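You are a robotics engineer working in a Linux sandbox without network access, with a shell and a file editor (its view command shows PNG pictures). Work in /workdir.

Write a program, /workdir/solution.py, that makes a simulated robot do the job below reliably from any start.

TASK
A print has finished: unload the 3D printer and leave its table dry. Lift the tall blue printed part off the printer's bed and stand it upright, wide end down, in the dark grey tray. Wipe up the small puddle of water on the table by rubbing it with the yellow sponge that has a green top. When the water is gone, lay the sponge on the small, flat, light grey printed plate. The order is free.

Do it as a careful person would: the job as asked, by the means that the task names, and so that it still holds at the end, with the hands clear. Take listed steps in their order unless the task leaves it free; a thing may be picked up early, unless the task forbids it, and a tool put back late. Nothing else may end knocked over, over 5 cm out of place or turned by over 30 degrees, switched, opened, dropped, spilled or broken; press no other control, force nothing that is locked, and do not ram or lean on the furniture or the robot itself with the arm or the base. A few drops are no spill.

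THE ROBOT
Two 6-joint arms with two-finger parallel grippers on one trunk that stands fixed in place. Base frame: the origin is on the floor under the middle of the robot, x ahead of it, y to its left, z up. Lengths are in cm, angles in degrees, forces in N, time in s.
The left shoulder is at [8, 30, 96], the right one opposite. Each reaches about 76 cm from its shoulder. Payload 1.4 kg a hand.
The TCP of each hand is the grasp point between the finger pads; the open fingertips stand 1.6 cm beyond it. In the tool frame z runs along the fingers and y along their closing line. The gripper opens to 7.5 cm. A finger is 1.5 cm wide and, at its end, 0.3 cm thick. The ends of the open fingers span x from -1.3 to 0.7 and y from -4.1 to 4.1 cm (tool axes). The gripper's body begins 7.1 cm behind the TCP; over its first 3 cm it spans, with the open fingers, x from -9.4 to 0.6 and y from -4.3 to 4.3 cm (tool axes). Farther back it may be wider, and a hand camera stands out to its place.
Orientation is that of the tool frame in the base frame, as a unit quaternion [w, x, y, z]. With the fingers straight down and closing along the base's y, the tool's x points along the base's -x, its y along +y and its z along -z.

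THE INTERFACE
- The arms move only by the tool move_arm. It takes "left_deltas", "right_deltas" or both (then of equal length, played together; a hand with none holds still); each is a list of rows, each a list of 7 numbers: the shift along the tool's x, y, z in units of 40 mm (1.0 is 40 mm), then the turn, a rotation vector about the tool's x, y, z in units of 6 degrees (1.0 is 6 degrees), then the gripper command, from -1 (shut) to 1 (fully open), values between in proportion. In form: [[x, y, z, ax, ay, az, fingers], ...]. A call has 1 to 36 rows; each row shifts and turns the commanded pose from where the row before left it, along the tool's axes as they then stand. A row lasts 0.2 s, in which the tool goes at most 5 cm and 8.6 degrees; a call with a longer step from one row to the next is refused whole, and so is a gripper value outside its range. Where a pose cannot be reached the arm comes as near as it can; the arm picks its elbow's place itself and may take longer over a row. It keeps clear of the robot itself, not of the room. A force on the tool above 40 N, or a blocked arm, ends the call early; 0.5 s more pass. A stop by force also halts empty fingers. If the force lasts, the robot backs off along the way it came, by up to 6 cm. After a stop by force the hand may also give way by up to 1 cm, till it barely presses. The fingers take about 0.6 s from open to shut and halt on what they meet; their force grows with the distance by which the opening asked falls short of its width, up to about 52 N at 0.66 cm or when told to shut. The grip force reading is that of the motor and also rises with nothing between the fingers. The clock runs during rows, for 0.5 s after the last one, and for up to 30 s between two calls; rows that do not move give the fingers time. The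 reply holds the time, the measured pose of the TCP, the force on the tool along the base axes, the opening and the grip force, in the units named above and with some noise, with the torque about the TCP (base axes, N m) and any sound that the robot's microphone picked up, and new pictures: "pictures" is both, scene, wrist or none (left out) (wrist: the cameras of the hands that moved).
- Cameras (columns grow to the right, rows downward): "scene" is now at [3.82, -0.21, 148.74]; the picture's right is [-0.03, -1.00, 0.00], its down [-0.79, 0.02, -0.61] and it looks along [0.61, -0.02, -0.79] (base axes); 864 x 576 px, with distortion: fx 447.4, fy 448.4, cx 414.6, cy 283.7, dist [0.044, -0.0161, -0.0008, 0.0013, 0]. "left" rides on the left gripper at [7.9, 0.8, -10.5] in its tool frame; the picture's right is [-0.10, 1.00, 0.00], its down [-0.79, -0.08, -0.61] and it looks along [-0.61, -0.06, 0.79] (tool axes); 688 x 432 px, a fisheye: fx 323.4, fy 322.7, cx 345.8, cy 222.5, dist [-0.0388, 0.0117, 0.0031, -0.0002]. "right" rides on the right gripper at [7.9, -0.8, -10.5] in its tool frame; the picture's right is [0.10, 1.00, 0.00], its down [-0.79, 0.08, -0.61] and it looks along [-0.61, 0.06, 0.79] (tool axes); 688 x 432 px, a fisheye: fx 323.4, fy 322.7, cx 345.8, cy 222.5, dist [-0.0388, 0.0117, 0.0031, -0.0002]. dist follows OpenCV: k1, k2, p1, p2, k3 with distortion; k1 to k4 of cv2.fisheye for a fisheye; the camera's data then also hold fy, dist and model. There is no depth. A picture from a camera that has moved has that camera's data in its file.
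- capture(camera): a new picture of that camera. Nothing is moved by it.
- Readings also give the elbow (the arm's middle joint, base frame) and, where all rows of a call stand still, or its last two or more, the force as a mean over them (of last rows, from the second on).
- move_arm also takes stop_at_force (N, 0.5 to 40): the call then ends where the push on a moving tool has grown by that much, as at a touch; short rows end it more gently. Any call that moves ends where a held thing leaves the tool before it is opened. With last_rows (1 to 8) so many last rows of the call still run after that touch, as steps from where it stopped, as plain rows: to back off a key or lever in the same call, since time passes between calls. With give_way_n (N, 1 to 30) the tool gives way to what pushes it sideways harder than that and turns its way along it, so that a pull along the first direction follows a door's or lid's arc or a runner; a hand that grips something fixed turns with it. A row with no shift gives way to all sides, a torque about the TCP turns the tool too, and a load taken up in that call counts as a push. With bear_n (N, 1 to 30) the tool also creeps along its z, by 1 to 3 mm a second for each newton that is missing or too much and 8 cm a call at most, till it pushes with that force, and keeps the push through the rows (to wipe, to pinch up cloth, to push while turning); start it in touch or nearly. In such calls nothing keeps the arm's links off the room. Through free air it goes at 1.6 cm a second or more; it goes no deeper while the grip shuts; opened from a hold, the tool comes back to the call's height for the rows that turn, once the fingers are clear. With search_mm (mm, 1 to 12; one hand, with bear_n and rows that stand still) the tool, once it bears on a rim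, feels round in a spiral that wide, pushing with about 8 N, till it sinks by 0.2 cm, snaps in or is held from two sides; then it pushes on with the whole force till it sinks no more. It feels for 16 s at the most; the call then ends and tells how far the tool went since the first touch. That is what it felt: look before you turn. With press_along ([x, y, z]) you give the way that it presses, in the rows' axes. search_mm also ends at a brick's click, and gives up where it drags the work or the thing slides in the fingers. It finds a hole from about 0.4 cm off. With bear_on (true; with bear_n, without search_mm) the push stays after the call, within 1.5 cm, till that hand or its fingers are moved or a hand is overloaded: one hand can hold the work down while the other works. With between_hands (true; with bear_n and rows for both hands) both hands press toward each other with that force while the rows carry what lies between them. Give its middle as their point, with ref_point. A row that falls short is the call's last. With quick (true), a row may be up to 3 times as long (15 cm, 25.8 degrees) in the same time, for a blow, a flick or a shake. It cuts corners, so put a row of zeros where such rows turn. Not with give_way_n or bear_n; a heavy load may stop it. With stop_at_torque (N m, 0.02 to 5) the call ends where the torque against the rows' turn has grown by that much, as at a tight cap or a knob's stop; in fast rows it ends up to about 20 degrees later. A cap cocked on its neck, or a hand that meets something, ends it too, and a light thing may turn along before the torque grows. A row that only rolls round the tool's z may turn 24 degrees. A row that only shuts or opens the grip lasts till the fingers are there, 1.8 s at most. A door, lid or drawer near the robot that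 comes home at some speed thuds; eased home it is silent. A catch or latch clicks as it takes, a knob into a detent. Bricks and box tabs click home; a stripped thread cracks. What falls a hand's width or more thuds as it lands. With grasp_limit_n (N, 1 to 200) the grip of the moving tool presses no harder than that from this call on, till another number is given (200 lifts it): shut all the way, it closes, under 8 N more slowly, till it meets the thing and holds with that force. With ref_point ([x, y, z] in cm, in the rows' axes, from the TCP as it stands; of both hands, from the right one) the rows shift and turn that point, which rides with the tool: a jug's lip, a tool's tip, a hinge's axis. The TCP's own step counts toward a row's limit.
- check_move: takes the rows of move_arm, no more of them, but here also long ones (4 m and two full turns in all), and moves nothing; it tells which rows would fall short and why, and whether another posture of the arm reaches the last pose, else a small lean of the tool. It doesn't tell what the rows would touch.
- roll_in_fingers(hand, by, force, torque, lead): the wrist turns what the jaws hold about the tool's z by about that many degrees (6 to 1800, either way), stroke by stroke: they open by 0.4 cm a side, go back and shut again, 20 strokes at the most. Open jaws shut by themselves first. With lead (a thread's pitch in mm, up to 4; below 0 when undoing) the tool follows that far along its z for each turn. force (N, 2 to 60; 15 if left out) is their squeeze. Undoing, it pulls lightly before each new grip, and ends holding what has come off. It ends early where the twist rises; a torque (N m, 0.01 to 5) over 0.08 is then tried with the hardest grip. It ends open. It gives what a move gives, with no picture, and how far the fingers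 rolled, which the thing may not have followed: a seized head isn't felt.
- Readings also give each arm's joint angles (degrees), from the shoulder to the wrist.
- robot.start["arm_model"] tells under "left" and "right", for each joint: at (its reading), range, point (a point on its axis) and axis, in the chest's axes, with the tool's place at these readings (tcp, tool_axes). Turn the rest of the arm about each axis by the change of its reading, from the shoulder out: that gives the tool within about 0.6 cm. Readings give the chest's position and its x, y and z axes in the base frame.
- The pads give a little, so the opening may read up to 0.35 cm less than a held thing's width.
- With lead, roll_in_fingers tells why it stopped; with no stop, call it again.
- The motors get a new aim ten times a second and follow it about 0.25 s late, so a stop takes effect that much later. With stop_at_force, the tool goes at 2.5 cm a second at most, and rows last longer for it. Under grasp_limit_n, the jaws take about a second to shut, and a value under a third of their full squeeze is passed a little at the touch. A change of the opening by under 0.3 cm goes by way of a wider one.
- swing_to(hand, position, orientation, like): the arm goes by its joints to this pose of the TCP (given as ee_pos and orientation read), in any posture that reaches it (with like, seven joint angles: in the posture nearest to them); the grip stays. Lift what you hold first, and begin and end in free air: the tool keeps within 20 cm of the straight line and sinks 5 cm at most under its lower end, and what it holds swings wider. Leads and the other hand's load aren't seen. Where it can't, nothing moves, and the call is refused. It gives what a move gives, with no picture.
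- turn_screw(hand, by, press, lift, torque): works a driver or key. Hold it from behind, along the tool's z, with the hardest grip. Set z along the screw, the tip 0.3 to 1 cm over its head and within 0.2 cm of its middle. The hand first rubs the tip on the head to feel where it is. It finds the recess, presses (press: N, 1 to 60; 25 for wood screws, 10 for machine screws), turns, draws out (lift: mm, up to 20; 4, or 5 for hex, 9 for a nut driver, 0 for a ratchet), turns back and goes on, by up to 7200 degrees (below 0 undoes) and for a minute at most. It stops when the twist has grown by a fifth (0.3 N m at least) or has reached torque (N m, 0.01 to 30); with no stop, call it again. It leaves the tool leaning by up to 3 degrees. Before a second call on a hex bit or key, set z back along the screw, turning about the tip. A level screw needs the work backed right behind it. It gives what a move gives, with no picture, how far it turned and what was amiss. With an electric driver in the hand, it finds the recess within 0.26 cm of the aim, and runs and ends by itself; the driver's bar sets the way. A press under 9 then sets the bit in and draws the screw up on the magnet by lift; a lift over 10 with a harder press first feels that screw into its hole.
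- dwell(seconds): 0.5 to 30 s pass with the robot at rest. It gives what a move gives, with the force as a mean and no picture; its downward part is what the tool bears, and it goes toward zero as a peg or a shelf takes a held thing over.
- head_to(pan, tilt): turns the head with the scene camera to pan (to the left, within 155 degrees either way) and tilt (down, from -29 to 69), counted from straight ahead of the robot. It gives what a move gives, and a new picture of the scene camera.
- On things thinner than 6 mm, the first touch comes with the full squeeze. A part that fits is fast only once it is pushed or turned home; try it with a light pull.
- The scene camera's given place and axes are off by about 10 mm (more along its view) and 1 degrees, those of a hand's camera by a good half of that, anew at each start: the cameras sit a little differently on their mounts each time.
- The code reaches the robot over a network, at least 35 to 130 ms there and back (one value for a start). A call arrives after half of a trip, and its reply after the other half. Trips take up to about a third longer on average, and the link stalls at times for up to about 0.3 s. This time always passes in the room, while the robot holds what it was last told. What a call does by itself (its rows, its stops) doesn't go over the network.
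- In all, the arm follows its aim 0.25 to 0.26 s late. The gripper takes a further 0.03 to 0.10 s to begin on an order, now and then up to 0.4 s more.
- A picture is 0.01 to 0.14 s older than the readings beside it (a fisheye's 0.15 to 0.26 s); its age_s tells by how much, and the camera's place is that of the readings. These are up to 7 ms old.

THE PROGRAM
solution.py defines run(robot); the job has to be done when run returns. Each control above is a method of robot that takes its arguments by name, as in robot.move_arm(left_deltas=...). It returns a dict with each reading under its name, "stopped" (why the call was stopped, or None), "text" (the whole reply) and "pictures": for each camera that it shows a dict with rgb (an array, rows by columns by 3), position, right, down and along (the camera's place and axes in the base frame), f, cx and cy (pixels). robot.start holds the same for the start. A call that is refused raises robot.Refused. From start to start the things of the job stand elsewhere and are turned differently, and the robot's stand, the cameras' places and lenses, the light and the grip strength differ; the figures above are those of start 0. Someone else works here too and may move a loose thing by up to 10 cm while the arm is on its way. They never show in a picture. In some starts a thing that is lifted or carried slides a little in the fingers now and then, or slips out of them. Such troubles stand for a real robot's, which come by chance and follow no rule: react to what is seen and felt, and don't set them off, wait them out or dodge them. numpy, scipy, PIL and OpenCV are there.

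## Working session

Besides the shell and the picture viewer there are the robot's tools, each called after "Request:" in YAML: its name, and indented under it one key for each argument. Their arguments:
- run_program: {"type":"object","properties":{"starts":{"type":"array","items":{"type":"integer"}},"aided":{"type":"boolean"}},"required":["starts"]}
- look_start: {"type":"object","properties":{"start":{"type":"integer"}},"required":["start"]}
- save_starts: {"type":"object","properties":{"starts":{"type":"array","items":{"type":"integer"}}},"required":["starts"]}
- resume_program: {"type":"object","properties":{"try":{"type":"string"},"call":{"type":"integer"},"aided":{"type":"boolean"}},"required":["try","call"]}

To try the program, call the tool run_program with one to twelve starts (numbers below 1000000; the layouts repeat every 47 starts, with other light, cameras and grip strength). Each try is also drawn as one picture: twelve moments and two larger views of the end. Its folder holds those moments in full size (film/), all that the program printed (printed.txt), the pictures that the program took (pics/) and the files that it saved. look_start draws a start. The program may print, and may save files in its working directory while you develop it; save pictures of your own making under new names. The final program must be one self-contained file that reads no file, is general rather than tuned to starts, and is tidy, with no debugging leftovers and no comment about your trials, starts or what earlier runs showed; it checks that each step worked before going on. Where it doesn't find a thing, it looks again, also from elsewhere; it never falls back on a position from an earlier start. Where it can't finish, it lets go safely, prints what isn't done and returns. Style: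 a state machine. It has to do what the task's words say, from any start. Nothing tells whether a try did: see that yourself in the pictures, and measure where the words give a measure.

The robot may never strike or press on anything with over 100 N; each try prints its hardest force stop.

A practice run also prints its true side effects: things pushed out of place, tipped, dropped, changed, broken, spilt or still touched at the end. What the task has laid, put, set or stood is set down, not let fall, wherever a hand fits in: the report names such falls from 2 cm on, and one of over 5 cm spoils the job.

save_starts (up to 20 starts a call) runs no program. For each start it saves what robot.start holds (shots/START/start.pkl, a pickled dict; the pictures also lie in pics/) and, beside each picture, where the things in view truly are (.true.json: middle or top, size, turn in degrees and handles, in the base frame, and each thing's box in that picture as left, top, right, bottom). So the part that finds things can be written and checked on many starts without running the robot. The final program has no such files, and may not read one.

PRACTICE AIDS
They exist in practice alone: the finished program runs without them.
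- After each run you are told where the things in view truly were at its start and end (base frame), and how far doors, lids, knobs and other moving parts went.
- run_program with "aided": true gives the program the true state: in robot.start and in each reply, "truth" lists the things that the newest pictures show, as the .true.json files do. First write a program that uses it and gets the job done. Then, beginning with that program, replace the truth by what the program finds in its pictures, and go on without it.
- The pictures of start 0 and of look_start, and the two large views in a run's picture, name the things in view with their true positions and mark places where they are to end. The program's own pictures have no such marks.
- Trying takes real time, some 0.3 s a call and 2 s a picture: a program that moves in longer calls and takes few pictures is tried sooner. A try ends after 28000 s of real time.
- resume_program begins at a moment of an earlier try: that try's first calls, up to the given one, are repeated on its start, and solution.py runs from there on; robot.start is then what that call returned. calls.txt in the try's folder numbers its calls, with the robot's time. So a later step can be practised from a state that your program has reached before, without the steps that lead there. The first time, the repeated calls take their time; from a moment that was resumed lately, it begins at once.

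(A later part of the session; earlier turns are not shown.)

View /workdir/dev/z.jpg

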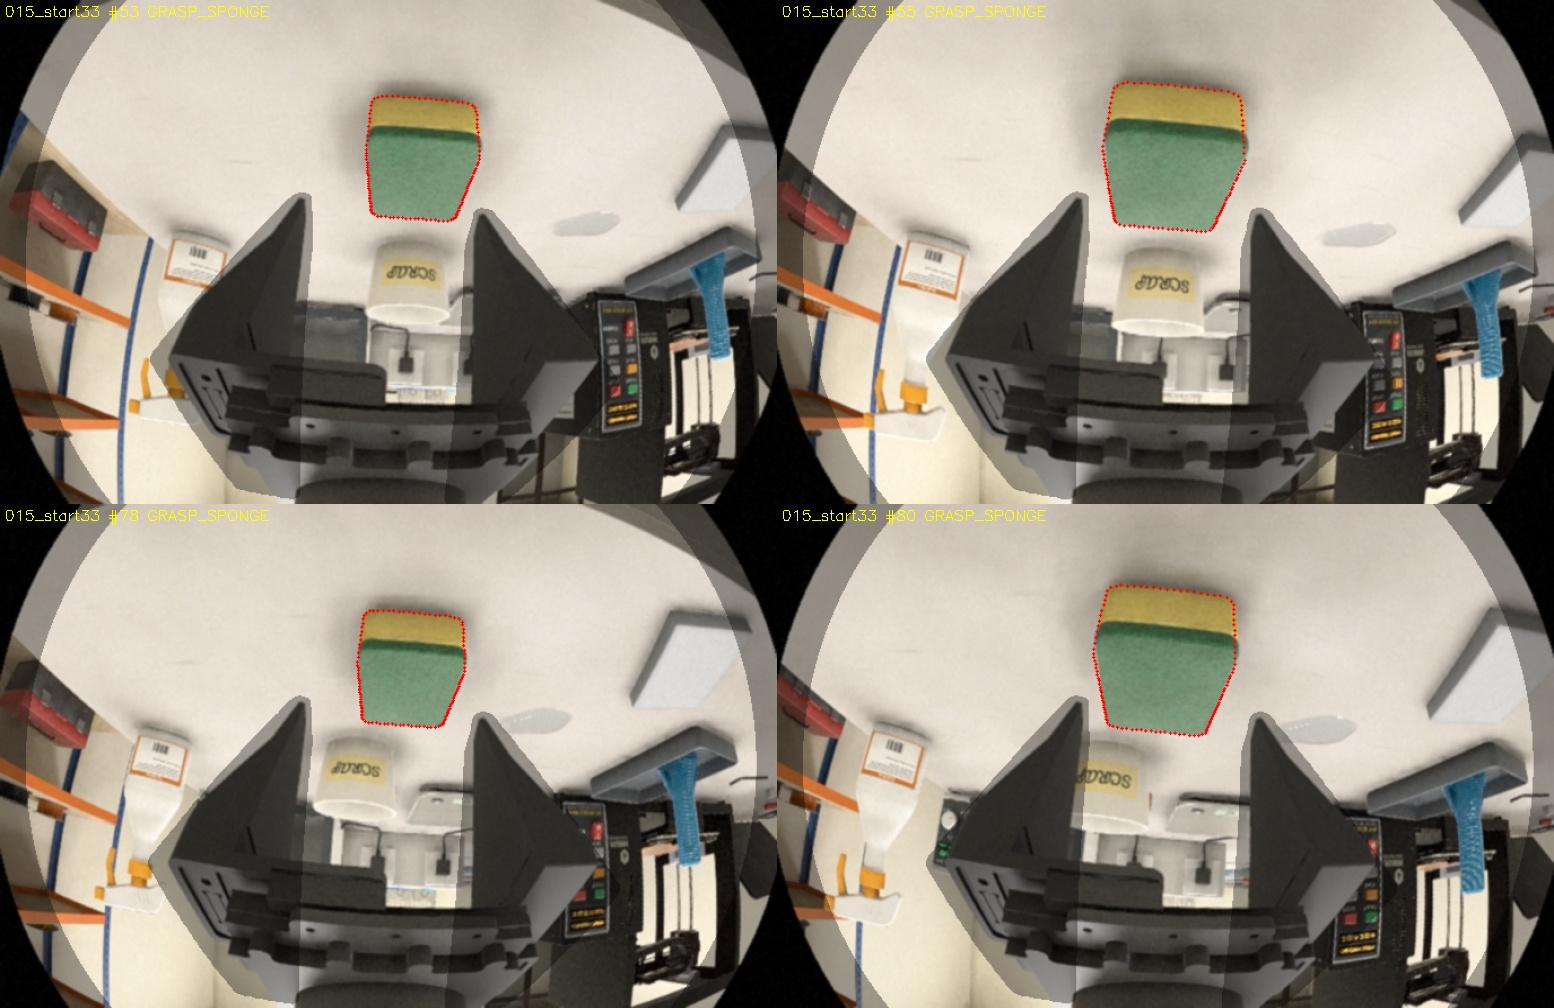

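```bash
cd /workdir/dev; ls; wc -l p1_vision.py p2_robot.py p3_job.py; cat p1_vision.py
```

```text
a1.py
a2.py
a3.py
a4.py
build.sh
cam.py
e1.py
e2.py
e3.py
e4.py
e5.py
ed.py
harness.py
kin.py
lg.py
lib0.py
m0.jpg
m1.jpg
m2.jpg
m3.jpg
mont.py
ov.py
p1_vision.py
p2_robot.py
p3_job.py
reach.py
sol.py
summ.py
t1.py
t10.py
t11.py
t12.py
t13.py
t14.py
t15.py
t16.py
t2.py
t3.py
t4.py
t5.py
t6.py
t7.py
t8.py
t9.py
v1
z.jpg
z.py
z1.jpg
  587 p1_vision.py
  231 p2_robot.py
  532 p3_job.py
 1350 total
"""Unload the 3D printer and wipe its table dry.

The left hand stands the blue part in the tray. The right hand wipes up the water with the sponge
and lays the sponge on the grey plate. The head camera finds the things, the hand cameras measure
them from close by, and a state machine chooses each next step from what is seen and felt.
Lengths are in cm and angles in degrees, in the base frame unless said otherwise.
"""
from collections import Counter
from dataclasses import dataclass
from enum import Enum, auto
from itertools import product

import cv2
import numpy as np
from scipy.optimize import least_squares
from scipy.spatial.transform import Rotation

UP = np.array([0.0, 0.0, 1.0])

# The workplace
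TABLE_Z = 90.0
TABLE_TINT = np.array([1.0, 0.94, 0.87])
BED_Z = TABLE_Z + 8.9
WORK_AREA = (24.0, 88.0, -68.0, 58.0)   # x from, x to, y from, y to
FREE_TABLE_END = 79.0                   # x beyond which machines stand
CELL = 0.25                             # grid of the views from above
TRAY_FLOOR = 0.4
STEM_RADIUS = 1.55
TIPPING_ANGLE = 22.0                    # of the part on the edge of its foot
PART_MIDDLE = 5.3                       # height of the middle of the part's outline

# The robot; points are in tool axes
UPPER_ARM, FOREARM, WRIST_LINK = 26.4, 25.2, 7.4
NEARLY_STRAIGHT = 2.0                   # reach to spare
WRIST = np.array([-4.4, 0.0, -16.6])
FINGERTIP = np.array([0.7, 3.9, 1.6])   # of the open hand
HAND_CAMERA = np.array([7.9, 0.0, -11.0])
HAND_CAMERA_RADIUS = 1.9
FULL_OPENING = 7.5
ROW_TIME, ROW_SHIFT, ROW_TURN, ROWS_PER_CALL = 0.2, 4.0, 6.0, 36
HEAD_ANGLES = ((0, 47), (-22, 52), (22, 42), (0, 62))

# The job
FAST, STEADY, SLOW = 16.0, 9.0, 4.0     # cm/s
HOVER, SINK_STEP = 6.0, 0.6             # a load is set down from this height, in such steps
TRAVEL_Z = TABLE_Z + 13.0
PART_GRIP_HEIGHT = 11.2
GRIP_DEPTH = (-0.7, 1.15)               # how far beyond the TCP the stem's axis may lie
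PART_LIFT, DRAW_OUT = 4.0, 14.0         # the part's way out of the printer
CREEP = 0.8                             # how far the soft arm gives way outward as its load touches down
SPONGE_GRIP_HEIGHT = 2.2
SPONGE_HOLD_WIDTH = 2.8                 # a narrower grip has the sponge only by its edge or on its side
PART_GRIP_FORCE, SPONGE_GRIP_FORCE = 200, 12
PUDDLE_AREA, DROP_AREA = 9.0, 0.8       # least wet areas in cm2, before and after wiping
WIPE_RADIUS = 11.0
ATTEMPTS, SETBACKS = 6, 20              # tries at one step, and failed steps in all


class StepFailed(Exception):
    """A step did not have the result that it should have."""


# ---------------------------------------------------------------- geometry

def unit(v):
    return v / np.linalg.norm(v, axis=-1, keepdims=True)


def turn(rotvec):
    return Rotation.from_rotvec(np.asarray(rotvec, float), degrees=True).as_matrix()


def rotvec(matrix):
    return Rotation.from_matrix(matrix).as_rotvec(degrees=True)


def bearing(v):
    return float(np.degrees(np.arctan2(v[1], v[0])))


def towards(heading):
    return turn(UP * heading)[:, 0]


def wrap(angle, period=360.0):
    return (angle + period / 2) % period - period / 2


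def flat_distance(a, b):
    return float(np.hypot(a[0] - b[0], a[1] - b[1]))


def at_height(point, z):
    return np.array([point[0], point[1], z])


def swing(a, b):
    """The least rotation that takes the direction a to b."""
    return Rotation.align_vectors([b], [a])[0].as_matrix()


def tool_axes(heading, lean):
    """Fingers down at lean 0 and level at lean 90, closing level, the camera on the lower side."""
    return turn(UP * heading) @ turn([0, -lean, 0]) @ np.diag([-1.0, 1.0, -1.0])


@dataclass(frozen=True, eq=False)
class Pose:
    """A tool's pose, or a thing's with its origin in the middle of its underside."""
    at: np.ndarray
    axes: np.ndarray

    @staticmethod
    def upright(at, yaw=0.0):
        return Pose(np.asarray(at, float), turn(UP * yaw))

    @property
    def yaw(self):
        return bearing(self.axes[:, 0])

    @property
    def tilt(self):
        return float(np.degrees(np.arccos(np.clip(self.axes[2, 2], -1, 1))))

    def place(self, points):
        return np.asarray(points) @ self.axes.T + self.at

    def local(self, points):
        return (np.asarray(points) - self.at) @ self.axes

    def shifted(self, by):
        return Pose(self.at + by, self.axes)

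    def inverse(self):
        return Pose(-self.at @ self.axes, self.axes.T)

    def __matmul__(self, other):
        return Pose(self.place(other.at), self.axes @ other.axes)

    @staticmethod
    def step(values):
        """From a shift and a rotation vector."""
        return Pose(np.asarray(values[:3], float), turn(values[3:]))


NO_STEP = Pose.step(np.zeros(6))


# ---------------------------------------------------------------- the things' shapes and colours

def ring(length, width, corner, z):
    """Points round a rectangle with round corners; a circle when the corners take up all of it."""
    angle = np.radians(np.arange(5, 360, 10))
    c, s = np.cos(angle), np.sin(angle)
    return np.column_stack([np.sign(c) * (length / 2 - corner) + corner * c,
                            np.sign(s) * (width / 2 - corner) + corner * s, np.full(len(c), z)])


def slab(length, width, height, corner):
    return np.vstack([ring(length, width, corner, z) for z in (0, height)])


def lathe(*profile):
    return np.vstack([ring(2 * r, 2 * r, r, z) for r, z in profile])


def ramp(value, low, high):
    return np.clip((value - low) / (high - low), 0, 1).astype(np.float32)


def part_colour(view):
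    r, g, b = cv2.split(view.balanced)
    blue = ramp((np.minimum(b, 1.35 * g) - r - 2) / (b + r + 8), 0.07, 0.21) * ramp((b + 4) / (g + 4), 0.85, 1.0)
    return cv2.morphologyEx(blue, cv2.MORPH_CLOSE, np.ones((7, 3) if view.fisheye else (1, 1)))


def green_colour(view):
    r, g, b = cv2.split(view.tone)
    return ramp(g - np.maximum(r, b), 0.03, 0.11 if view.fisheye else 0.2)


def sponge_colour(view):
    r, g, b = cv2.split(view.tone)
    return np.maximum(ramp(np.minimum(r, g) - b, 0.15, 0.55) * ramp(g - r, -0.4, -0.25), green_colour(view))


def tray_colour(view):
    return ramp(view.blueness, 0.0, 0.1) * ramp(-view.lightness, 0.3, 0.6) * ramp(view.lightness, -2.4, -1.9)


def plate_colour(view):
    return ramp(view.blueness, 0.02, 0.09) * ramp(view.lightness, -0.55, -0.2)


@dataclass(frozen=True, eq=False)
class Shape:
    name: str
    size: tuple     # length, width, height
    pieces: tuple   # the corners of the convex pieces that have its colour
    colour: object  # view -> how well each pixel matches, 0 to 1

    @property
    def middle(self):
        return self.size[2] / 2 * UP

    def edges(self, spacing=0.7):
        """Points along the upper edges of the box round it."""
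        length, width, height = self.size
        corners = np.array([[-1, -1], [1, -1], [1, 1], [-1, 1], [-1, -1]]) * [length / 2, width / 2]
        sides = [np.linspace(a, b, int(np.linalg.norm(b - a) / spacing) + 2) for a, b in zip(corners, corners[1:])]
        return np.insert(np.vstack(sides), 2, height, axis=1)


PART = Shape("blue part", (6.3, 6.3, 13.8),
             (lathe((3.15, 0), (3.15, 1.2), (STEM_RADIUS, 5.5)), lathe((STEM_RADIUS, 5.0), (STEM_RADIUS, 13.8))),
             part_colour)
FOOT = Shape("foot of the blue part", (6.3, 6.3, 1.2), PART.pieces[:1], part_colour)
SPONGE = Shape("sponge", (9.0, 6.0, 3.2), (slab(9.0, 6.0, 3.2, 0.8),), sponge_colour)
TRAY = Shape("tray", (20.0, 13.0, 2.8), (slab(20.0, 13.0, 2.8, 1.2),), tray_colour)
PLATE = Shape("plate", (11.0, 7.5, 1.4), (ring(11.0, 7.5, 0.2, 1.4),), plate_colour)
ON_EDGE = Pose.step([0.0, SPONGE.size[2] / 2, SPONGE.size[1] / 2, 90.0, 0.0, 0.0])
TURNED_OVER = Pose.step([0.0, 0.0, SPONGE.size[2], 180.0, 0.0, 0.0])
BED_EDGE = slab(2.0, 12.0, 4.0, 0.1) + [-5.0, 0.0, -2.7]    # with its clip, as it lies from the part on the bed


# ---------------------------------------------------------------- pictures

class View:
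    """A picture with its camera model, and its colours as logarithms of their ratio to the table's."""

    def __init__(self, picture, correction=NO_STEP):
        self.rgb = cv2.GaussianBlur(np.asarray(picture["rgb"], np.float32), (0, 0), 0.7)
        axes = Rotation.from_matrix(np.column_stack([picture[k] for k in ("right", "down", "along")]))
        self.given = Pose(np.asarray(picture["position"], float), axes.as_matrix())
        self.pose = self.given @ correction
        self.focal = np.array([picture["f"], picture.get("fy", picture["f"])])
        self.centre = np.array([picture["cx"], picture["cy"]])
        self.dist = np.asarray(picture.get("dist", np.zeros(5)), float)
        self.fisheye = picture.get("model") == "fisheye"
        rows, columns = np.indices(self.rgb.shape[:2])
        radius = np.hypot(columns - self.centre[0], rows - self.centre[1]) / self.focal[0]
        self.clear = ((radius < 1.0) | (not self.fisheye)).astype(np.uint8)
        points = grid((36, 66, -45, 45), TABLE_Z, 1.0)
        table = self.sample(self.rgb, points)[self.sample(self.clear, points) > 0]
        sees_table = len(table) > 100
        white = light_colour(table if sees_table else self.rgb[self.clear > 0])
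        self.balanced = self.rgb * np.float32(TABLE_TINT * white[0] / white if sees_table else 1)
        self.tone = np.log((self.rgb + 4) / (white + 4)).astype(np.float32)
        self.lightness = self.tone.mean(axis=2)
        self.blueness = self.tone[..., 2] - self.tone[..., 0]

    def bend(self, angle):
        return np.polyval(np.r_[self.dist[3::-1], 1.0], angle ** 2)

    def project(self, points):
        local = self.pose.local(points)
        xy, z = local[..., :2], local[..., 2:]
        if self.fisheye:
            r = np.linalg.norm(xy, axis=-1, keepdims=True) + 1e-9
            angle = np.minimum(np.arctan2(r, z), 1.5)
            return xy / r * angle * self.bend(angle) * self.focal + self.centre
        k1, k2, p1, p2, k3 = self.dist
        xy = xy / np.maximum(z, 1e-3)
        r2 = np.minimum((xy ** 2).sum(axis=-1, keepdims=True), 2.5)
        skew = 2 * xy.prod(axis=-1, keepdims=True) * [p1, p2] + (r2 + 2 * xy ** 2) * [p2, p1]
        return (xy * np.polyval([k3, k2, k1, 1], r2) + skew) * self.focal + self.centre

    def ray(self, pixel):
        xy = (np.asarray(pixel, float) - self.centre) / self.focal
        if self.fisheye:
            angle = r = np.linalg.norm(xy) + 1e-9
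            for _ in range(8):
                angle = r / self.bend(angle)
            return self.pose.axes @ np.r_[xy / r * np.sin(angle), np.cos(angle)]
        xy = cv2.undistortPoints(xy.reshape(1, 1, 2), np.eye(3), self.dist).ravel()
        return self.pose.axes @ unit(np.r_[xy, 1.0])

    def on_level(self, pixel, z):
        ray = self.ray(pixel)
        return self.pose.at + ray * (z - self.pose.at[2]) / min(ray[2], -1e-3)

    def sample(self, image, points):
        return pick(image, self.project(points))

    def outline(self, pieces, pose, spacing=0.4):
        """For each piece: points along its outline as seen from here, and the way on from each."""
        outlines = []
        for piece in pieces:
            rays = pose.place(piece) - self.pose.at
            facing = rays @ swing(UP, unit(unit(rays).mean(axis=0)))
            hull = cv2.convexHull((1000 * facing[:, :2] / facing[:, 2:]).astype(np.float32), returnPoints=False)
            corners = piece[np.r_[hull.ravel(), hull[0]]]
            way = np.r_[0, np.cumsum(np.linalg.norm(np.diff(corners, axis=0), axis=1))]
            steps = np.arange(0, way[-1] - 0.05, spacing)
            outlines.append([np.column_stack([np.interp(steps + ahead, way, c) for c in corners.T])
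                             for ahead in (0, 0.05)])
        return outlines

    def silhouette(self, pieces, pose):
        mask = np.zeros_like(self.clear)
        for points, _ in self.outline(pieces, pose, 0.2):
            cv2.fillPoly(mask, [np.round(self.project(pose.place(points))).astype(np.int32)], 1)
        return mask

    def hide(self, mask, margin):
        self.clear[grow(mask, margin) > 0] = 0

    def hide_balls(self, balls):
        for middle, radius in balls:
            depth = self.pose.local(middle)[2]
            pixel = self.project(middle)
            if depth > 2 * radius and np.abs(pixel).max() < 3000:
                size = self.focal[0] * radius * np.linalg.norm(middle - self.pose.at) / depth ** 2
                cv2.circle(self.clear, tuple(int(v) for v in pixel), int(size), 0, -1)


def light_colour(colours):
    light = colours.sum(axis=1)
    return np.median(colours[light >= 0.7 * np.percentile(light, 80)], axis=0) + 1e-3


def pick(image, pixels):
    pixels = np.clip(pixels, -1e4, 1e4).astype(np.float32)
    return cv2.remap(image, pixels[..., 0], pixels[..., 1], cv2.INTER_LINEAR)


def grow(mask, pixels):
    return cv2.dilate(mask, cv2.getStructuringElement(cv2.MORPH_ELLIPSE, (2 * pixels + 1,) * 2))


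def opened(mask, size):
    return cv2.morphologyEx(mask.astype(np.uint8), cv2.MORPH_OPEN, np.ones((size, size)))


def closed(mask, size):
    return cv2.morphologyEx(mask.astype(np.uint8), cv2.MORPH_CLOSE, np.ones((size, size)))


def within(area, point):
    return area[0] < point[0] < area[1] and area[2] < point[1] < area[3]


def grid(area, z, cell=CELL):
    x, y = np.meshgrid(np.arange(area[0], area[1], cell), np.arange(area[2], area[3], cell), indexing="ij")
    return np.stack([x, y, np.full_like(x, z)], axis=-1)


def patches(mask, least):
    """The connected patches of a mask that have at least so many cells, the largest first."""
    _, labels, stats, _ = cv2.connectedComponentsWithStats(mask.astype(np.uint8))
    areas = stats[1:, cv2.CC_STAT_AREA]
    return [labels == k + 1 for k in np.argsort(-areas)[:12] if areas[k] >= least]


# ---------------------------------------------------------------- finding things

def edge_offsets(view, colour, pixels, outward, search):
    """How far outward of each pixel the colour ends, and whether it clearly does so there."""
    steps = np.arange(-search - 5, search + 6)
    lines = pixels[:, None] + outward[:, None] * steps[:, None]
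    drop = cv2.filter2D(pick(colour, lines), -1, np.array([[1, 2, 2, 0, -2, -2, -1]], np.float32) / 5)
    drop *= cv2.erode(pick(view.clear, lines), np.ones((1, 7), np.uint8))
    each = np.arange(len(pixels))
    rough = 5 + np.argmax((drop * np.exp(-0.5 * (steps / (1.5 * search)) ** 2))[:, 5:-5], axis=1)
    slope = np.linalg.norm(np.gradient(pick(view.rgb, lines), axis=1), axis=2)
    near = np.abs(np.arange(len(steps)) - rough[:, None]) <= 3
    sharp = np.argmax(slope * near, axis=1)
    before, peak, after = (slope[each, sharp + k] for k in (-1, 0, 1))
    between = np.clip(0.5 * (after - before) / np.maximum(2 * peak - before - after, 1e-6), -0.5, 0.5)
    return steps[sharp] + between, drop[each, rough] > 0.3


def fit_outline(view, shape, colour, guess, slack, reach, frame=None):
    """Moves a shape from a guessed pose till its outline lies on the edges of its colour.

    slack: how far the guess may be off along and about the axes of the frame, which are the base's
    through the shape's middle unless given; reach: how far in pixels.
    """
    slack = np.maximum(slack, 1e-3)
    frame = frame or Pose.upright(guess.place(shape.middle))
    held = frame.inverse() @ guess

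    def posed(x):
        return frame @ Pose.step(x * slack) @ held

    def misfit(x):
        gaps = ((view.project(posed(x).place(points)) - targets) * outward).sum(axis=1)
        soft = max(1.0, search / 4)
        return np.r_[0.8 * np.sign(gaps) * soft * np.sqrt(np.log1p((gaps / soft) ** 2)), x]

    x = np.zeros(6)
    for search in (reach, reach, reach * 2 // 3, reach // 3 + 1, 3, 3):
        pose = posed(x)
        points, onward = (np.vstack(v) for v in zip(*view.outline(shape.pieces, pose)))
        pixels = view.project(pose.place(points))
        outward = unit(view.project(pose.place(onward)) - pixels + 1e-9)[:, ::-1] * [1, -1]
        offsets, use = edge_offsets(view, colour, pixels, outward, search)
        use &= pick(view.silhouette(shape.pieces, pose), (pixels + 3 * outward)[None])[0] == 0
        if use.sum() < 12:
            return None
        points, outward, targets = points[use], outward[use], (pixels + outward * offsets[:, None])[use]
        x = least_squares(misfit, x, method="lm", max_nfev=80).x
    return posed(x)


def agreement(view, shape, colour, pose):
    """How much more of the colour lies in the shape than round it, and the share of it in sight."""
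    inside = view.silhouette(shape.pieces, pose)
    margin = max(3, int(0.15 * np.sqrt(inside.sum())))
    around = (grow(inside, margin) > inside) & (view.clear > 0)
    seen = (inside > 0) & (view.clear > 0)
    if min(seen.sum(), around.sum()) < 20:
        return 0.0, 0.0
    return float(colour[seen].mean() - colour[around].mean()), float(seen.sum() / inside.sum())


def best_fit(view, shape, colour, guesses, slack, reach, frame=None, least=0.55):
    """The pose that agrees best with the picture, from any of the guesses; None if none agrees."""
    best, best_score = None, least
    for guess in guesses:
        pose = fit_outline(view, shape, colour, guess, np.asarray(slack, float), reach, frame)
        if pose is not None:
            score, share = agreement(view, shape, colour, pose)
            if score > best_score and share > 0.3:
                best, best_score = pose, score
    return best


def snapped(view, shape, colour, pose, radius):
    """The pose shifted on its level, by about that radius at most, to where it covers most of the colour."""
    middle = pose.place(shape.middle)
    inside = view.silhouette(shape.pieces, pose)
    left, top, width, height = cv2.boundingRect(inside)
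    if not width:
        return pose
    cover = cv2.filter2D((2 * colour - 1) * view.clear, -1, inside[top:top + height, left:left + width],
                         anchor=(0, 0), borderType=cv2.BORDER_CONSTANT)
    shifts = np.stack(np.indices(cover.shape)[::-1], axis=-1) - [left, top]
    near = np.linalg.norm(shifts, axis=-1) < radius * view.focal[0] / np.linalg.norm(middle - view.pose.at)
    return pose.shifted(view.on_level(view.project(middle) + shifts[near][cover[near].argmax()], middle[2]) - middle)


def find_flat(view, shape, expected=None, stance=NO_STEP):
    """The pose of the tray, the plate or the sponge in the head camera's picture."""
    length, width, height = shape.size
    colour = shape.colour(view)
    points = grid(WORK_AREA, TABLE_Z + (height if shape is PLATE else stance.place(shape.middle)[2]))
    mask = view.sample(colour * view.clear, points) > 0.5
    mask = opened(closed(mask, 3) | (closed(mask, 41) > view.sample(view.clear, points)), 7)
    green = view.sample(green_colour(view), points)
    guesses = [expected] if expected else []
    for patch in patches(mask, 0.4 * length * width / CELL ** 2):
        if patch.sum() * CELL ** 2 > 2.6 * length * width or (shape is SPONGE and green[patch].mean() < 0.03):
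            continue
        middle, _, yaw = cv2.minAreaRect(points[patch][:, :2].astype(np.float32))
        turns = range(0, 180, 90 if stance is NO_STEP else 45)
        guesses += [Pose.upright([*middle, TABLE_Z], yaw + extra) @ stance for extra in turns]
    return best_fit(view, shape, colour, guesses, (3, 3, 0, 0, 0, 20), 7)


def find_sponge(view):
    """The pose of the sponge in the head camera's picture, lying flat or standing on a long edge."""
    colour, green = SPONGE.colour(view), green_colour(view)
    poses = filter(None, (find_flat(view, SPONGE, stance=stance) for stance in (NO_STEP, ON_EDGE)))
    pose = max(poses, key=lambda p: agreement(view, SPONGE, colour, p)[0] - 0.03 * (p.tilt > 45), default=None)
    if not pose or pose.tilt < 45:
        return pose
    top = SPONGE.edges()
    return max((pose, pose @ TURNED_OVER), key=lambda p: view.sample(green, p.place(top)[None]).mean())


def levelled(seen, hand):
    """A measured pose turned upright about the hand, whose readings are off by some degrees."""
    righting = rotvec(swing(seen.axes[:, 2], UP))
    righting *= min(1.0, 7.0 / (np.linalg.norm(righting) + 1e-6))
    return Pose.upright(hand.at + turn(righting) @ (seen.at - hand.at), seen.yaw)


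def measure_flat(view, shape, expected, hand):
    """The pose of the plate or the sponge in a hand camera's picture."""
    colour = shape.colour(view)
    guesses = [expected] + [snapped(view, shape, colour, expected, radius) for radius in (3, 10)]
    seen = best_fit(view, shape, colour, guesses, (3, 3, 1.2, 4, 4, 12), 24, least=0.78)
    return levelled(seen, hand) if seen and seen.tilt < 20 else None


def find_foot(view, expected):
    """The pose of the part's foot in the head camera's picture, while the hand hides the stem."""
    colour = FOOT.colour(view)
    guess = snapped(view, FOOT, colour, expected, 5)
    view.hide_balls([(guess.place([0, 0, 7]), 4.0)])
    return best_fit(view, FOOT, colour, [guess], (3, 3, 0, 0, 0, 0), 6, least=0.63)


def on_bed(part):
    return part.at[2] > BED_Z - 4.5


def find_part(view):
    """The pose of the blue part in the head camera's picture; beyond the free table it stands on the bed."""
    colour = PART.colour(view)
    guesses = []
    for patch in patches(closed((colour > 0.5) * view.clear, 3), 200):
        middle = np.argwhere(patch)[:, ::-1].mean(axis=0)
        base = BED_Z if view.on_level(middle, TABLE_Z + PART_MIDDLE)[0] > FREE_TABLE_END else TABLE_Z
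        guesses.append(Pose.upright(at_height(view.on_level(middle, base + PART_MIDDLE), base)))
    guesses = [guess for guess in guesses if within(WORK_AREA, guess.at)]
    return best_fit(view, PART, colour, guesses, (3, 3, 0, 0, 0, 0), 6)


def measure_part(view, expected):
    """The pose of the standing part in a hand camera's picture, which shows it upside down."""
    if on_bed(expected):
        view.hide(view.silhouette([BED_EDGE], expected), 3)
    colour = PART.colour(view)
    top = expected.place([0, 0, PART.size[2]])
    distance = np.linalg.norm(top - view.pose.at)
    guesses = [expected]
    for patch in patches(opened(colour > 0.5, 7), 1500)[:2]:
        rows, columns = np.nonzero(patch)
        end = [columns[rows > rows.max() - 15].mean(), rows.max() - 0.5 * view.focal[0] * STEM_RADIUS / distance]
        guesses.append(expected.shifted(view.pose.at + distance * view.ray(end) - top))
    return best_fit(view, PART, colour, guesses, (3, 3, 3, 5, 5, 0), 24)


def measure_held(view, shape, hand, held):
    """The pose of the thing in the hand, in its camera's picture. The part may have swung between the pads."""
    colour = shape.colour(view)
    if shape is SPONGE:
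        return best_fit(view, shape, colour, [hand @ held], (1.0, 0.3, 1.0, 0, 0, 0), 24, hand)
    for swings, least in (((0,), 0.82), (range(-20, 71, 10), 0.72)):
        guesses = [hand @ Pose.step([0, 0, 0, 0, -angle, 0]) @ held for angle in swings]
        pose = best_fit(view, shape, colour, guesses, (1.5, 0.2, 0.4, 2, 4, 2), 24, hand, least)
        if pose:
            return pose
    return None


def camera_correction(view, tool, lightness):
    """How far a hand camera sits from its given place, as the open fingertips show."""
    dark = opened(lightness < -0.6, 2)
    tips = tool.place([FINGERTIP, FINGERTIP * [1, -1, 1]])
    found = []
    for column, row in view.project(tips).astype(int):
        top, left = row - 60, column - 50
        fingers = [p for p in patches(dark[top:row + 70, left:column + 50], 200) if p[-1].any()]
        if not fingers or fingers[0][0].any():
            return None
        rows, columns = np.nonzero(fingers[0])
        found.append([left + columns[rows <= rows.min() + 2].mean() - 0.5, top + rows.min() - 1.0])
    fit = least_squares(lambda shift: (view.project(tips - view.pose.axes @ shift) - found).ravel(), np.zeros(3))
    return Pose(fit.x, np.eye(3)) if np.abs(fit.fun).max() < 3 and np.linalg.norm(fit.x) < 2.5 else None


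class TableMap:
    """The table from above, as the head camera sees it: where it is free, and where it looks wet."""

    def __init__(self, view, things):
        self.points = grid(WORK_AREA, TABLE_Z)
        self.seen = view.sample(view.clear, self.points) > 0
        light, blue = view.sample(view.lightness, self.points), view.sample(view.blueness, self.points)
        plain = self.seen & (np.abs(light) < 0.45) & (np.abs(blue) < 0.12)

        def excess(values):
            values = cv2.GaussianBlur(values, (0, 0), 1.3)
            coded = np.where(plain, np.clip(128 + 250 * values, 0, 255), 128).astype(np.uint8)
            return values - (cv2.medianBlur(coded, 49) - 128.0) / 250

        light, blue = excess(light), excess(blue)
        taken = opened(~plain | (light < -0.22) | (blue < -0.04) | (blue > 0.09), 2)
        for shape, pose in things.items():
            taken |= view.sample(view.silhouette(shape.pieces, pose), self.points)
        free = (patches(grow(taken, 5) == 0, 1) or [np.zeros_like(plain)])[0]
        self.room = cv2.distanceTransform(grow(free.astype(np.uint8), 5), cv2.DIST_L2, 5) * CELL
        self.wetness = np.minimum(-light / 0.08, blue / 0.035) * free

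    def at(self, image, points):
        cells = (np.asarray(points)[..., :2] - self.points[0, 0, :2]) / CELL
        return pick(image.astype(np.float32), cells.reshape(1, -1, 2)[..., ::-1])[0]

    def water(self, least, near=None):
        """The points of the largest wet patch of at least that area, if there is one."""
        wet = self.wetness > 0.45
        if near is not None:
            wet &= np.linalg.norm(self.points - near, axis=-1) < WIPE_RADIUS
        found = patches(opened(closed(wet, 5), 3), least / CELL ** 2)
        return self.points[found[0]] if found else None
```

```bash
cd /workdir/dev; cat p2_robot.py; cat build.sh; cat ed.py; cat lg.py
```

```text
# ---------------------------------------------------------------- the robot

class Arm:
    """Moves are made from the measured pose, because the soft joints rest a little off their aim."""

    def __init__(self, robot, side):
        self.robot, self.side = robot, side
        self.outward = 1 if side == "left" else -1
        self.root = np.array([6.0, 30.0 * self.outward, 96.0])
        self.opening = FULL_OPENING
        self.camera_correction = NO_STEP
        self.height_error = 0.0     # how much too high the readings are, as found at the last grip
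        self.lean_error = 0.0       # and how much too level
        self.read(robot.start)

    def read(self, reply):
        w, x, y, z = reply[f"{self.side}_orientation"]
        self.pose = Pose(np.array(reply[f"{self.side}_ee_pos"], float), Rotation.from_quat([x, y, z, w]).as_matrix())
        self.width = reply[f"{self.side}_width"]
        self.elbow = np.array(reply[f"{self.side}_elbow"], float)

    @property
    def heading(self):
        return bearing(self.pose.axes[:, 1]) - 90

    @property
    def holding(self):
        return self.opening == 0 and self.width > 1.2

    def heading_to(self, point):
        return bearing(point - self.root)

    def links(self, pose):
        """The way out along the arm's plane, the shoulder, the forearm's end and the wrist."""
        wrist = pose.place(WRIST)
        out = towards(self.heading_to(wrist))
        link = unit(out * (pose.axes[:, 2] @ out) + UP * pose.axes[2, 2])
        return out, self.root + 2 * out, wrist - WRIST_LINK * link, wrist

    def spare_reach(self, pose):
        _, shoulder, end, _ = self.links(pose)
        return UPPER_ARM + FOREARM - np.linalg.norm(end - shoulder)

    def within_reach(self, pose):
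        _, shoulder, end, _ = self.links(pose)
        return pose.shifted(min(self.spare_reach(pose), 0.0) * unit(end - shoulder))

    def raised(self, rise):
        """The tool's pose after a turn at the shoulder alone, which asks for no more reach."""
        out, shoulder, _, _ = self.links(self.pose)
        pitch = turn(np.cross(out, UP) * np.degrees(rise / flat_distance(self.pose.at, shoulder)))
        return Pose(shoulder + pitch @ (self.pose.at - shoulder), pitch @ self.pose.axes)

    def leeway(self, pose):
        """How far a pose lies inside the arm's limits, with five degrees of a joint counted as 1 cm."""
        out, shoulder, end, wrist = self.links(pose)
        span = np.linalg.norm(end - shoulder)
        rise, link_rise = (bearing([v @ out, v[2]]) for v in (end - shoulder, wrist - end))
        droop = np.degrees(np.arccos(np.clip((FOREARM ** 2 + span ** 2 - UPPER_ARM ** 2) / (2 * FOREARM * span), -1, 1)))
        bend = wrap(rise - droop - link_rise)
        roll = np.degrees(np.arccos(np.clip(pose.axes[:, 0] @ np.cross(np.cross(UP, out), unit(wrist - end)), -1, 1)))
        return min(UPPER_ARM + FOREARM - span, span - 14, (bend + 74) / 5, (101 - bend) / 5, (110 - roll) / 5)

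    def hand_balls(self, pose):
        """Balls that cover the hand from the wrist to the roots of the fingers."""
        _, _, end, wrist = self.links(pose)
        palm = pose.place([[-4.4, y, -10.0] for y in (-4.5, 0.0, 4.5)])
        middles = [*palm, (palm[1] + wrist) / 2, wrist, (wrist + end) / 2, end]
        return [(middle, 5.0) for middle in middles] + [(pose.place(HAND_CAMERA), 3.0)]

    def balls(self):
        _, shoulder, end, _ = self.links(self.pose)
        middles = [*np.linspace(end, self.elbow, 9), *np.linspace(self.elbow, shoulder, 9)]
        return self.hand_balls(self.pose) + [(middle, 5.0) for middle in middles]

    def freedom(self, pose, part):
        """The leeway at a pose, or the hand's distance from the tall part where that is less."""
        if not part:
            return self.leeway(pose)
        stem = part.place(np.linspace(0, PART.size[2], 8)[:, None] * UP)
        gaps = [np.linalg.norm(stem - middle, axis=1).min() - radius for middle, radius in self.hand_balls(pose)]
        return min(self.leeway(pose), min(gaps) - STEM_RADIUS)

    def stand_off(self, pose, way):
        """The pose shifted by the whole way, or by as much of it as is in reach."""
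        poses = [pose.shifted(share * way) for share in (1.0, 0.85, 0.7, 0.55)]
        return next((p for p in poses if self.leeway(p) > 0.3), poses[-1])

    def fingers(self):
        """The two fingers as convex pieces in tool axes."""
        return [np.array([[x, side * (self.width / 2 + y), z]
                          for back, thickness, z in ((-1.3, 0.35, 1.6), (-9.4, 2.7, -7.0))
                          for x in (back, 0.7) for y in (0, thickness)]) for side in (-1, 1)]

    def play(self, steps, **options):
        grip = 2 * self.opening / FULL_OPENING - 1
        rows = [[*map(float, step[:3] / ROW_SHIFT), *map(float, step[3:] / ROW_TURN), grip] for step in steps]
        for first in range(0, len(rows), ROWS_PER_CALL):
            reply = self.robot.move_arm(**{f"{self.side}_deltas": rows[first:first + ROWS_PER_CALL]}, **options)
            self.read(reply)
            if reply["stopped"]:
                raise StepFailed(f"the {self.side} arm stopped: {reply['stopped']}")
        return reply

    def move(self, *poses, speed=FAST):
        """Goes through the poses. A nearly straight arm sways, and is given time to come to rest."""
        steps = []
        for here, there in zip((self.pose, *poses), poses):
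            shift, spin = there.at - here.at, rotvec(here.axes.T @ there.axes)
            count = int(max(np.linalg.norm(shift), np.linalg.norm(spin) / 2.2) / (speed * ROW_TIME)) + 1
            steps += [np.r_[shift @ here.axes @ turn(spin * k / count), spin] / count for k in range(count)]
        self.play(steps)
        if self.spare_reach(self.pose) < NEARLY_STRAIGHT:
            self.play(np.zeros((6, 6)))

    def shift(self, *ways, speed=STEADY):
        self.move(*(self.pose.shifted(by) for by in np.cumsum(ways, axis=0)), speed=speed)

    def error(self, pose):
        """How far the tool is from a pose, with six degrees counted as 1 cm."""
        return max(np.linalg.norm(pose.at - self.pose.at), np.linalg.norm(rotvec(pose.axes.T @ self.pose.axes)) / 6)

    def reach(self, pose, speed=STEADY, tolerance=0.35):
        """Moves to a pose and takes out what the joints' sag leaves."""
        self.move(pose, speed=speed)
        pose = self.within_reach(pose)
        for _ in range(3):
            if self.error(pose) < tolerance:
                break
            self.move(pose, speed=SLOW)
        if self.error(pose) > tolerance + 1.5:
            raise StepFailed(f"the {self.side} hand did not get to its place")

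    def rise_to(self, z):
        if self.pose.at[2] < z - 1:
            self.shift(UP * (z - self.pose.at[2]))

    def go_aside(self, x, y, heading, lean):
        """To a place at travelling height on the arm's own side."""
        place = Pose(np.array([x, y * self.outward, TRAVEL_Z]), tool_axes(heading * self.outward, lean))
        if np.linalg.norm(place.at - self.pose.at) > 4:
            self.rise_to(TRAVEL_Z - 1)
            self.move(place)

    def withdraw(self):
        """Draws the open fingers back from a thing; a level hand rises first, to lift its camera."""
        ahead = towards(self.heading)
        if self.pose.axes[2, 2] < -0.6:
            self.shift(-7 * self.pose.axes[:, 2])
        else:
            rise = 3 * UP if self.pose.at[2] < BED_Z + 7 else 0 * UP
            self.shift(rise - 3 * ahead, rise - 8 * ahead)
            self.go_aside(34, 33, 0, 40)

    def touch_down(self, goal):
        """Sinks in short steps till the hand stays behind them; returns how far above the goal that is.

        A longer first step takes up the joints' friction, which would feel like a touch.
        """
        self.reach(goal.shifted(HOVER * UP), SLOW, 0.6)
        self.shift(-HOVER / 2 * UP, speed=SLOW)
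        heights = [self.pose.at[2]]
        while len(heights) < 20 and heights[-1] > goal.at[2] - 3.0:
            self.shift(-SINK_STEP * UP, speed=SLOW)
            heights.append(self.pose.at[2])
            lags = [steps * SINK_STEP - (heights[-1 - steps] - heights[-1]) for steps in range(min(len(heights), 5))]
            if max(lags) > (0.75 if heights[-1] < goal.at[2] + 1.2 else 1.3):
                return heights[-1] - goal.at[2]
        raise StepFailed(f"the {self.side} hand felt nothing to set its load on")

    def shut(self, force):
        self.opening = 0
        self.play(np.zeros((8, 6)), grasp_limit_n=force)

    def open(self, opening=FULL_OPENING):
        self.opening = min(opening, FULL_OPENING)
        self.play(np.zeros((4, 6)))

    def let_go(self):
        """Opens by stages, so that the thing settles between the fingers."""
        self.open(self.width + 1.0)
        self.open()

    def look(self):
        view = View(self.play(np.zeros((1, 6)), pictures="wrist")["pictures"][self.side], self.camera_correction)
        view.hide(view.silhouette([np.vstack(self.fingers())] if self.holding else self.fingers(), self.pose), 5)
        return view

    def calibrate(self):
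        """Finds the hand camera's true place from the fingertips, seen against the light table."""
        lightness = -np.inf
        for count, (x, y) in enumerate(((30, 30), (29, 40), (33, 22), (36, 36), (30, 48))):
            self.go_aside(x, y, 0, 12)
            view = self.look()
            lightness = np.maximum(lightness, view.lightness)
            correction = camera_correction(view, self.pose, lightness) if count else None
            if correction:
                self.camera_correction = correction
                return


class Head:
    """The head camera. Its given pose is corrected by things that a hand has measured as well."""

    def __init__(self, robot, arms):
        self.robot, self.arms = robot, arms
        self.sightings = {}
        self.correction = NO_STEP

    def look(self, angles=HEAD_ANGLES[0]):
        reply = self.robot.head_to(pan=angles[0], tilt=angles[1])
        return View(reply["pictures"]["scene"], self.correction)

    def hide_arms(self, view):
        for arm in self.arms:
            view.hide_balls(arm.balls())
            view.hide(view.silhouette(arm.fingers(), arm.pose), 6)

    def learn(self, shape, view, seen, measured):
        """Turns and shifts the camera so that what it has seen lies where the hand has measured it."""
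        seen, measured = seen.place(shape.middle), measured.place(shape.middle)
        self.sightings[shape] = unit(view.pose.local(seen)), view.given.local(measured)

        def misfit(x):
            gaps = [np.cross(ray, Pose.step(x).local(point)) / 0.4 for ray, point in self.sightings.values()]
            return np.r_[np.ravel(gaps), x / [0.8, 0.8, 1.2, 0.8, 0.8, 0.8]]

        self.correction = Pose.step(least_squares(misfit, np.zeros(6)).x)
        view.pose = view.given @ self.correction
#!/bin/bash
cd /workdir/dev
cat p1_vision.py p2_robot.py p3_job.py > sol.py
if [ "$1" = final ]; then cp sol.py ../solution.py; else cat sol.py harness.py > ../solution.py; fi
python3 -c "import sol" && wc -l ../solution.py
V,R,J='/workdir/dev/p1_vision.py','/workdir/dev/p2_robot.py','/workdir/dev/p3_job.py'
def sub(path,old,new):
    s=open(path).read();assert s.count(old)==1,(path,old,s.count(old));open(path,'w').write(s.replace(old,new))
def between(path,a,b,new):
    s=open(path).read();i=s.index(a);j=s.index(b,i);open(path,'w').write(s[:i]+new+s[j:])
import sys,pickle,glob,cv2,numpy as np
from sol import *
from ov import overlay,sheet
np.set_printoptions(precision=2,suppress=True,linewidth=200)
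SH={s.name:s for s in(PART,TRAY,SPONGE,PLATE,FOOT)}
def load(run):
    L=pickle.load(open(sorted(glob.glob(f'/workdir/runs/{run}*'))[0]+'/log.pkl','rb'))
    for tag,r in L[1:]:
        for p in r['pictures'].values(): p['rgb']=cv2.imdecode(p['rgb'],-1)
    return L
def toolof(r,side):
    w,x,y,z=r[side+'_orientation'];return Pose(np.array(r[side+'_ee_pos']),Rotation.from_quat([x,y,z,w]).as_matrix())
def viewof(r,f=None):
    cam=list(r['pictures'])[0];v=View(r['pictures'][cam])
    if f is None and r.get('fits'): f=r['fits'][0]
    if f is not None:
        v.pose=Pose(*f[3]);v.clear=np.unpackbits(f[4])[:v.clear.size].reshape(v.clear.shape)
    return v
def full(r,sc=.6,label=''):
    v=viewof(r,r['fits'][-1] if r.get('fits') else None)
    im=(255*(np.clip(v.rgb,0,255)/255)**.8*(0.65+.35*v.clear[...,None])).astype('uint8').copy()
    for f in r.get('fits',[]):
        if f[2] is not None:
            p=Pose(*f[2]);v.pose=Pose(*f[3])
            for pts,_ in v.outline(SH[f[0]].pieces,p,.3):
                for q in v.project(p.place(pts)): cv2.circle(im,(int(round(q[0])),int(round(q[1]))),1,(255,0,0),-1)
    im=cv2.resize(im,(int(864*sc),int(560*sc)),interpolation=cv2.INTER_AREA);cv2.putText(im,label,(4,16),0,.5,(255,255,0));return im
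if __name__=='__main__':
    ims=[]
    for arg in sys.argv[2:]:
        run,ks=arg.split(':');L=load(run)
        ks=[int(k) for k in ks.split(',')] if ks[0].isdigit() else [k for k,(t,r) in enumerate(L) if t==ks and r['pictures']]
        ims+=[full(L[k][1],float(sys.argv[1]),f'{run} #{k} {L[k][0]}') for k in ks]
    sheet(ims,max(1,int(1.85/float(sys.argv[1]))))
```

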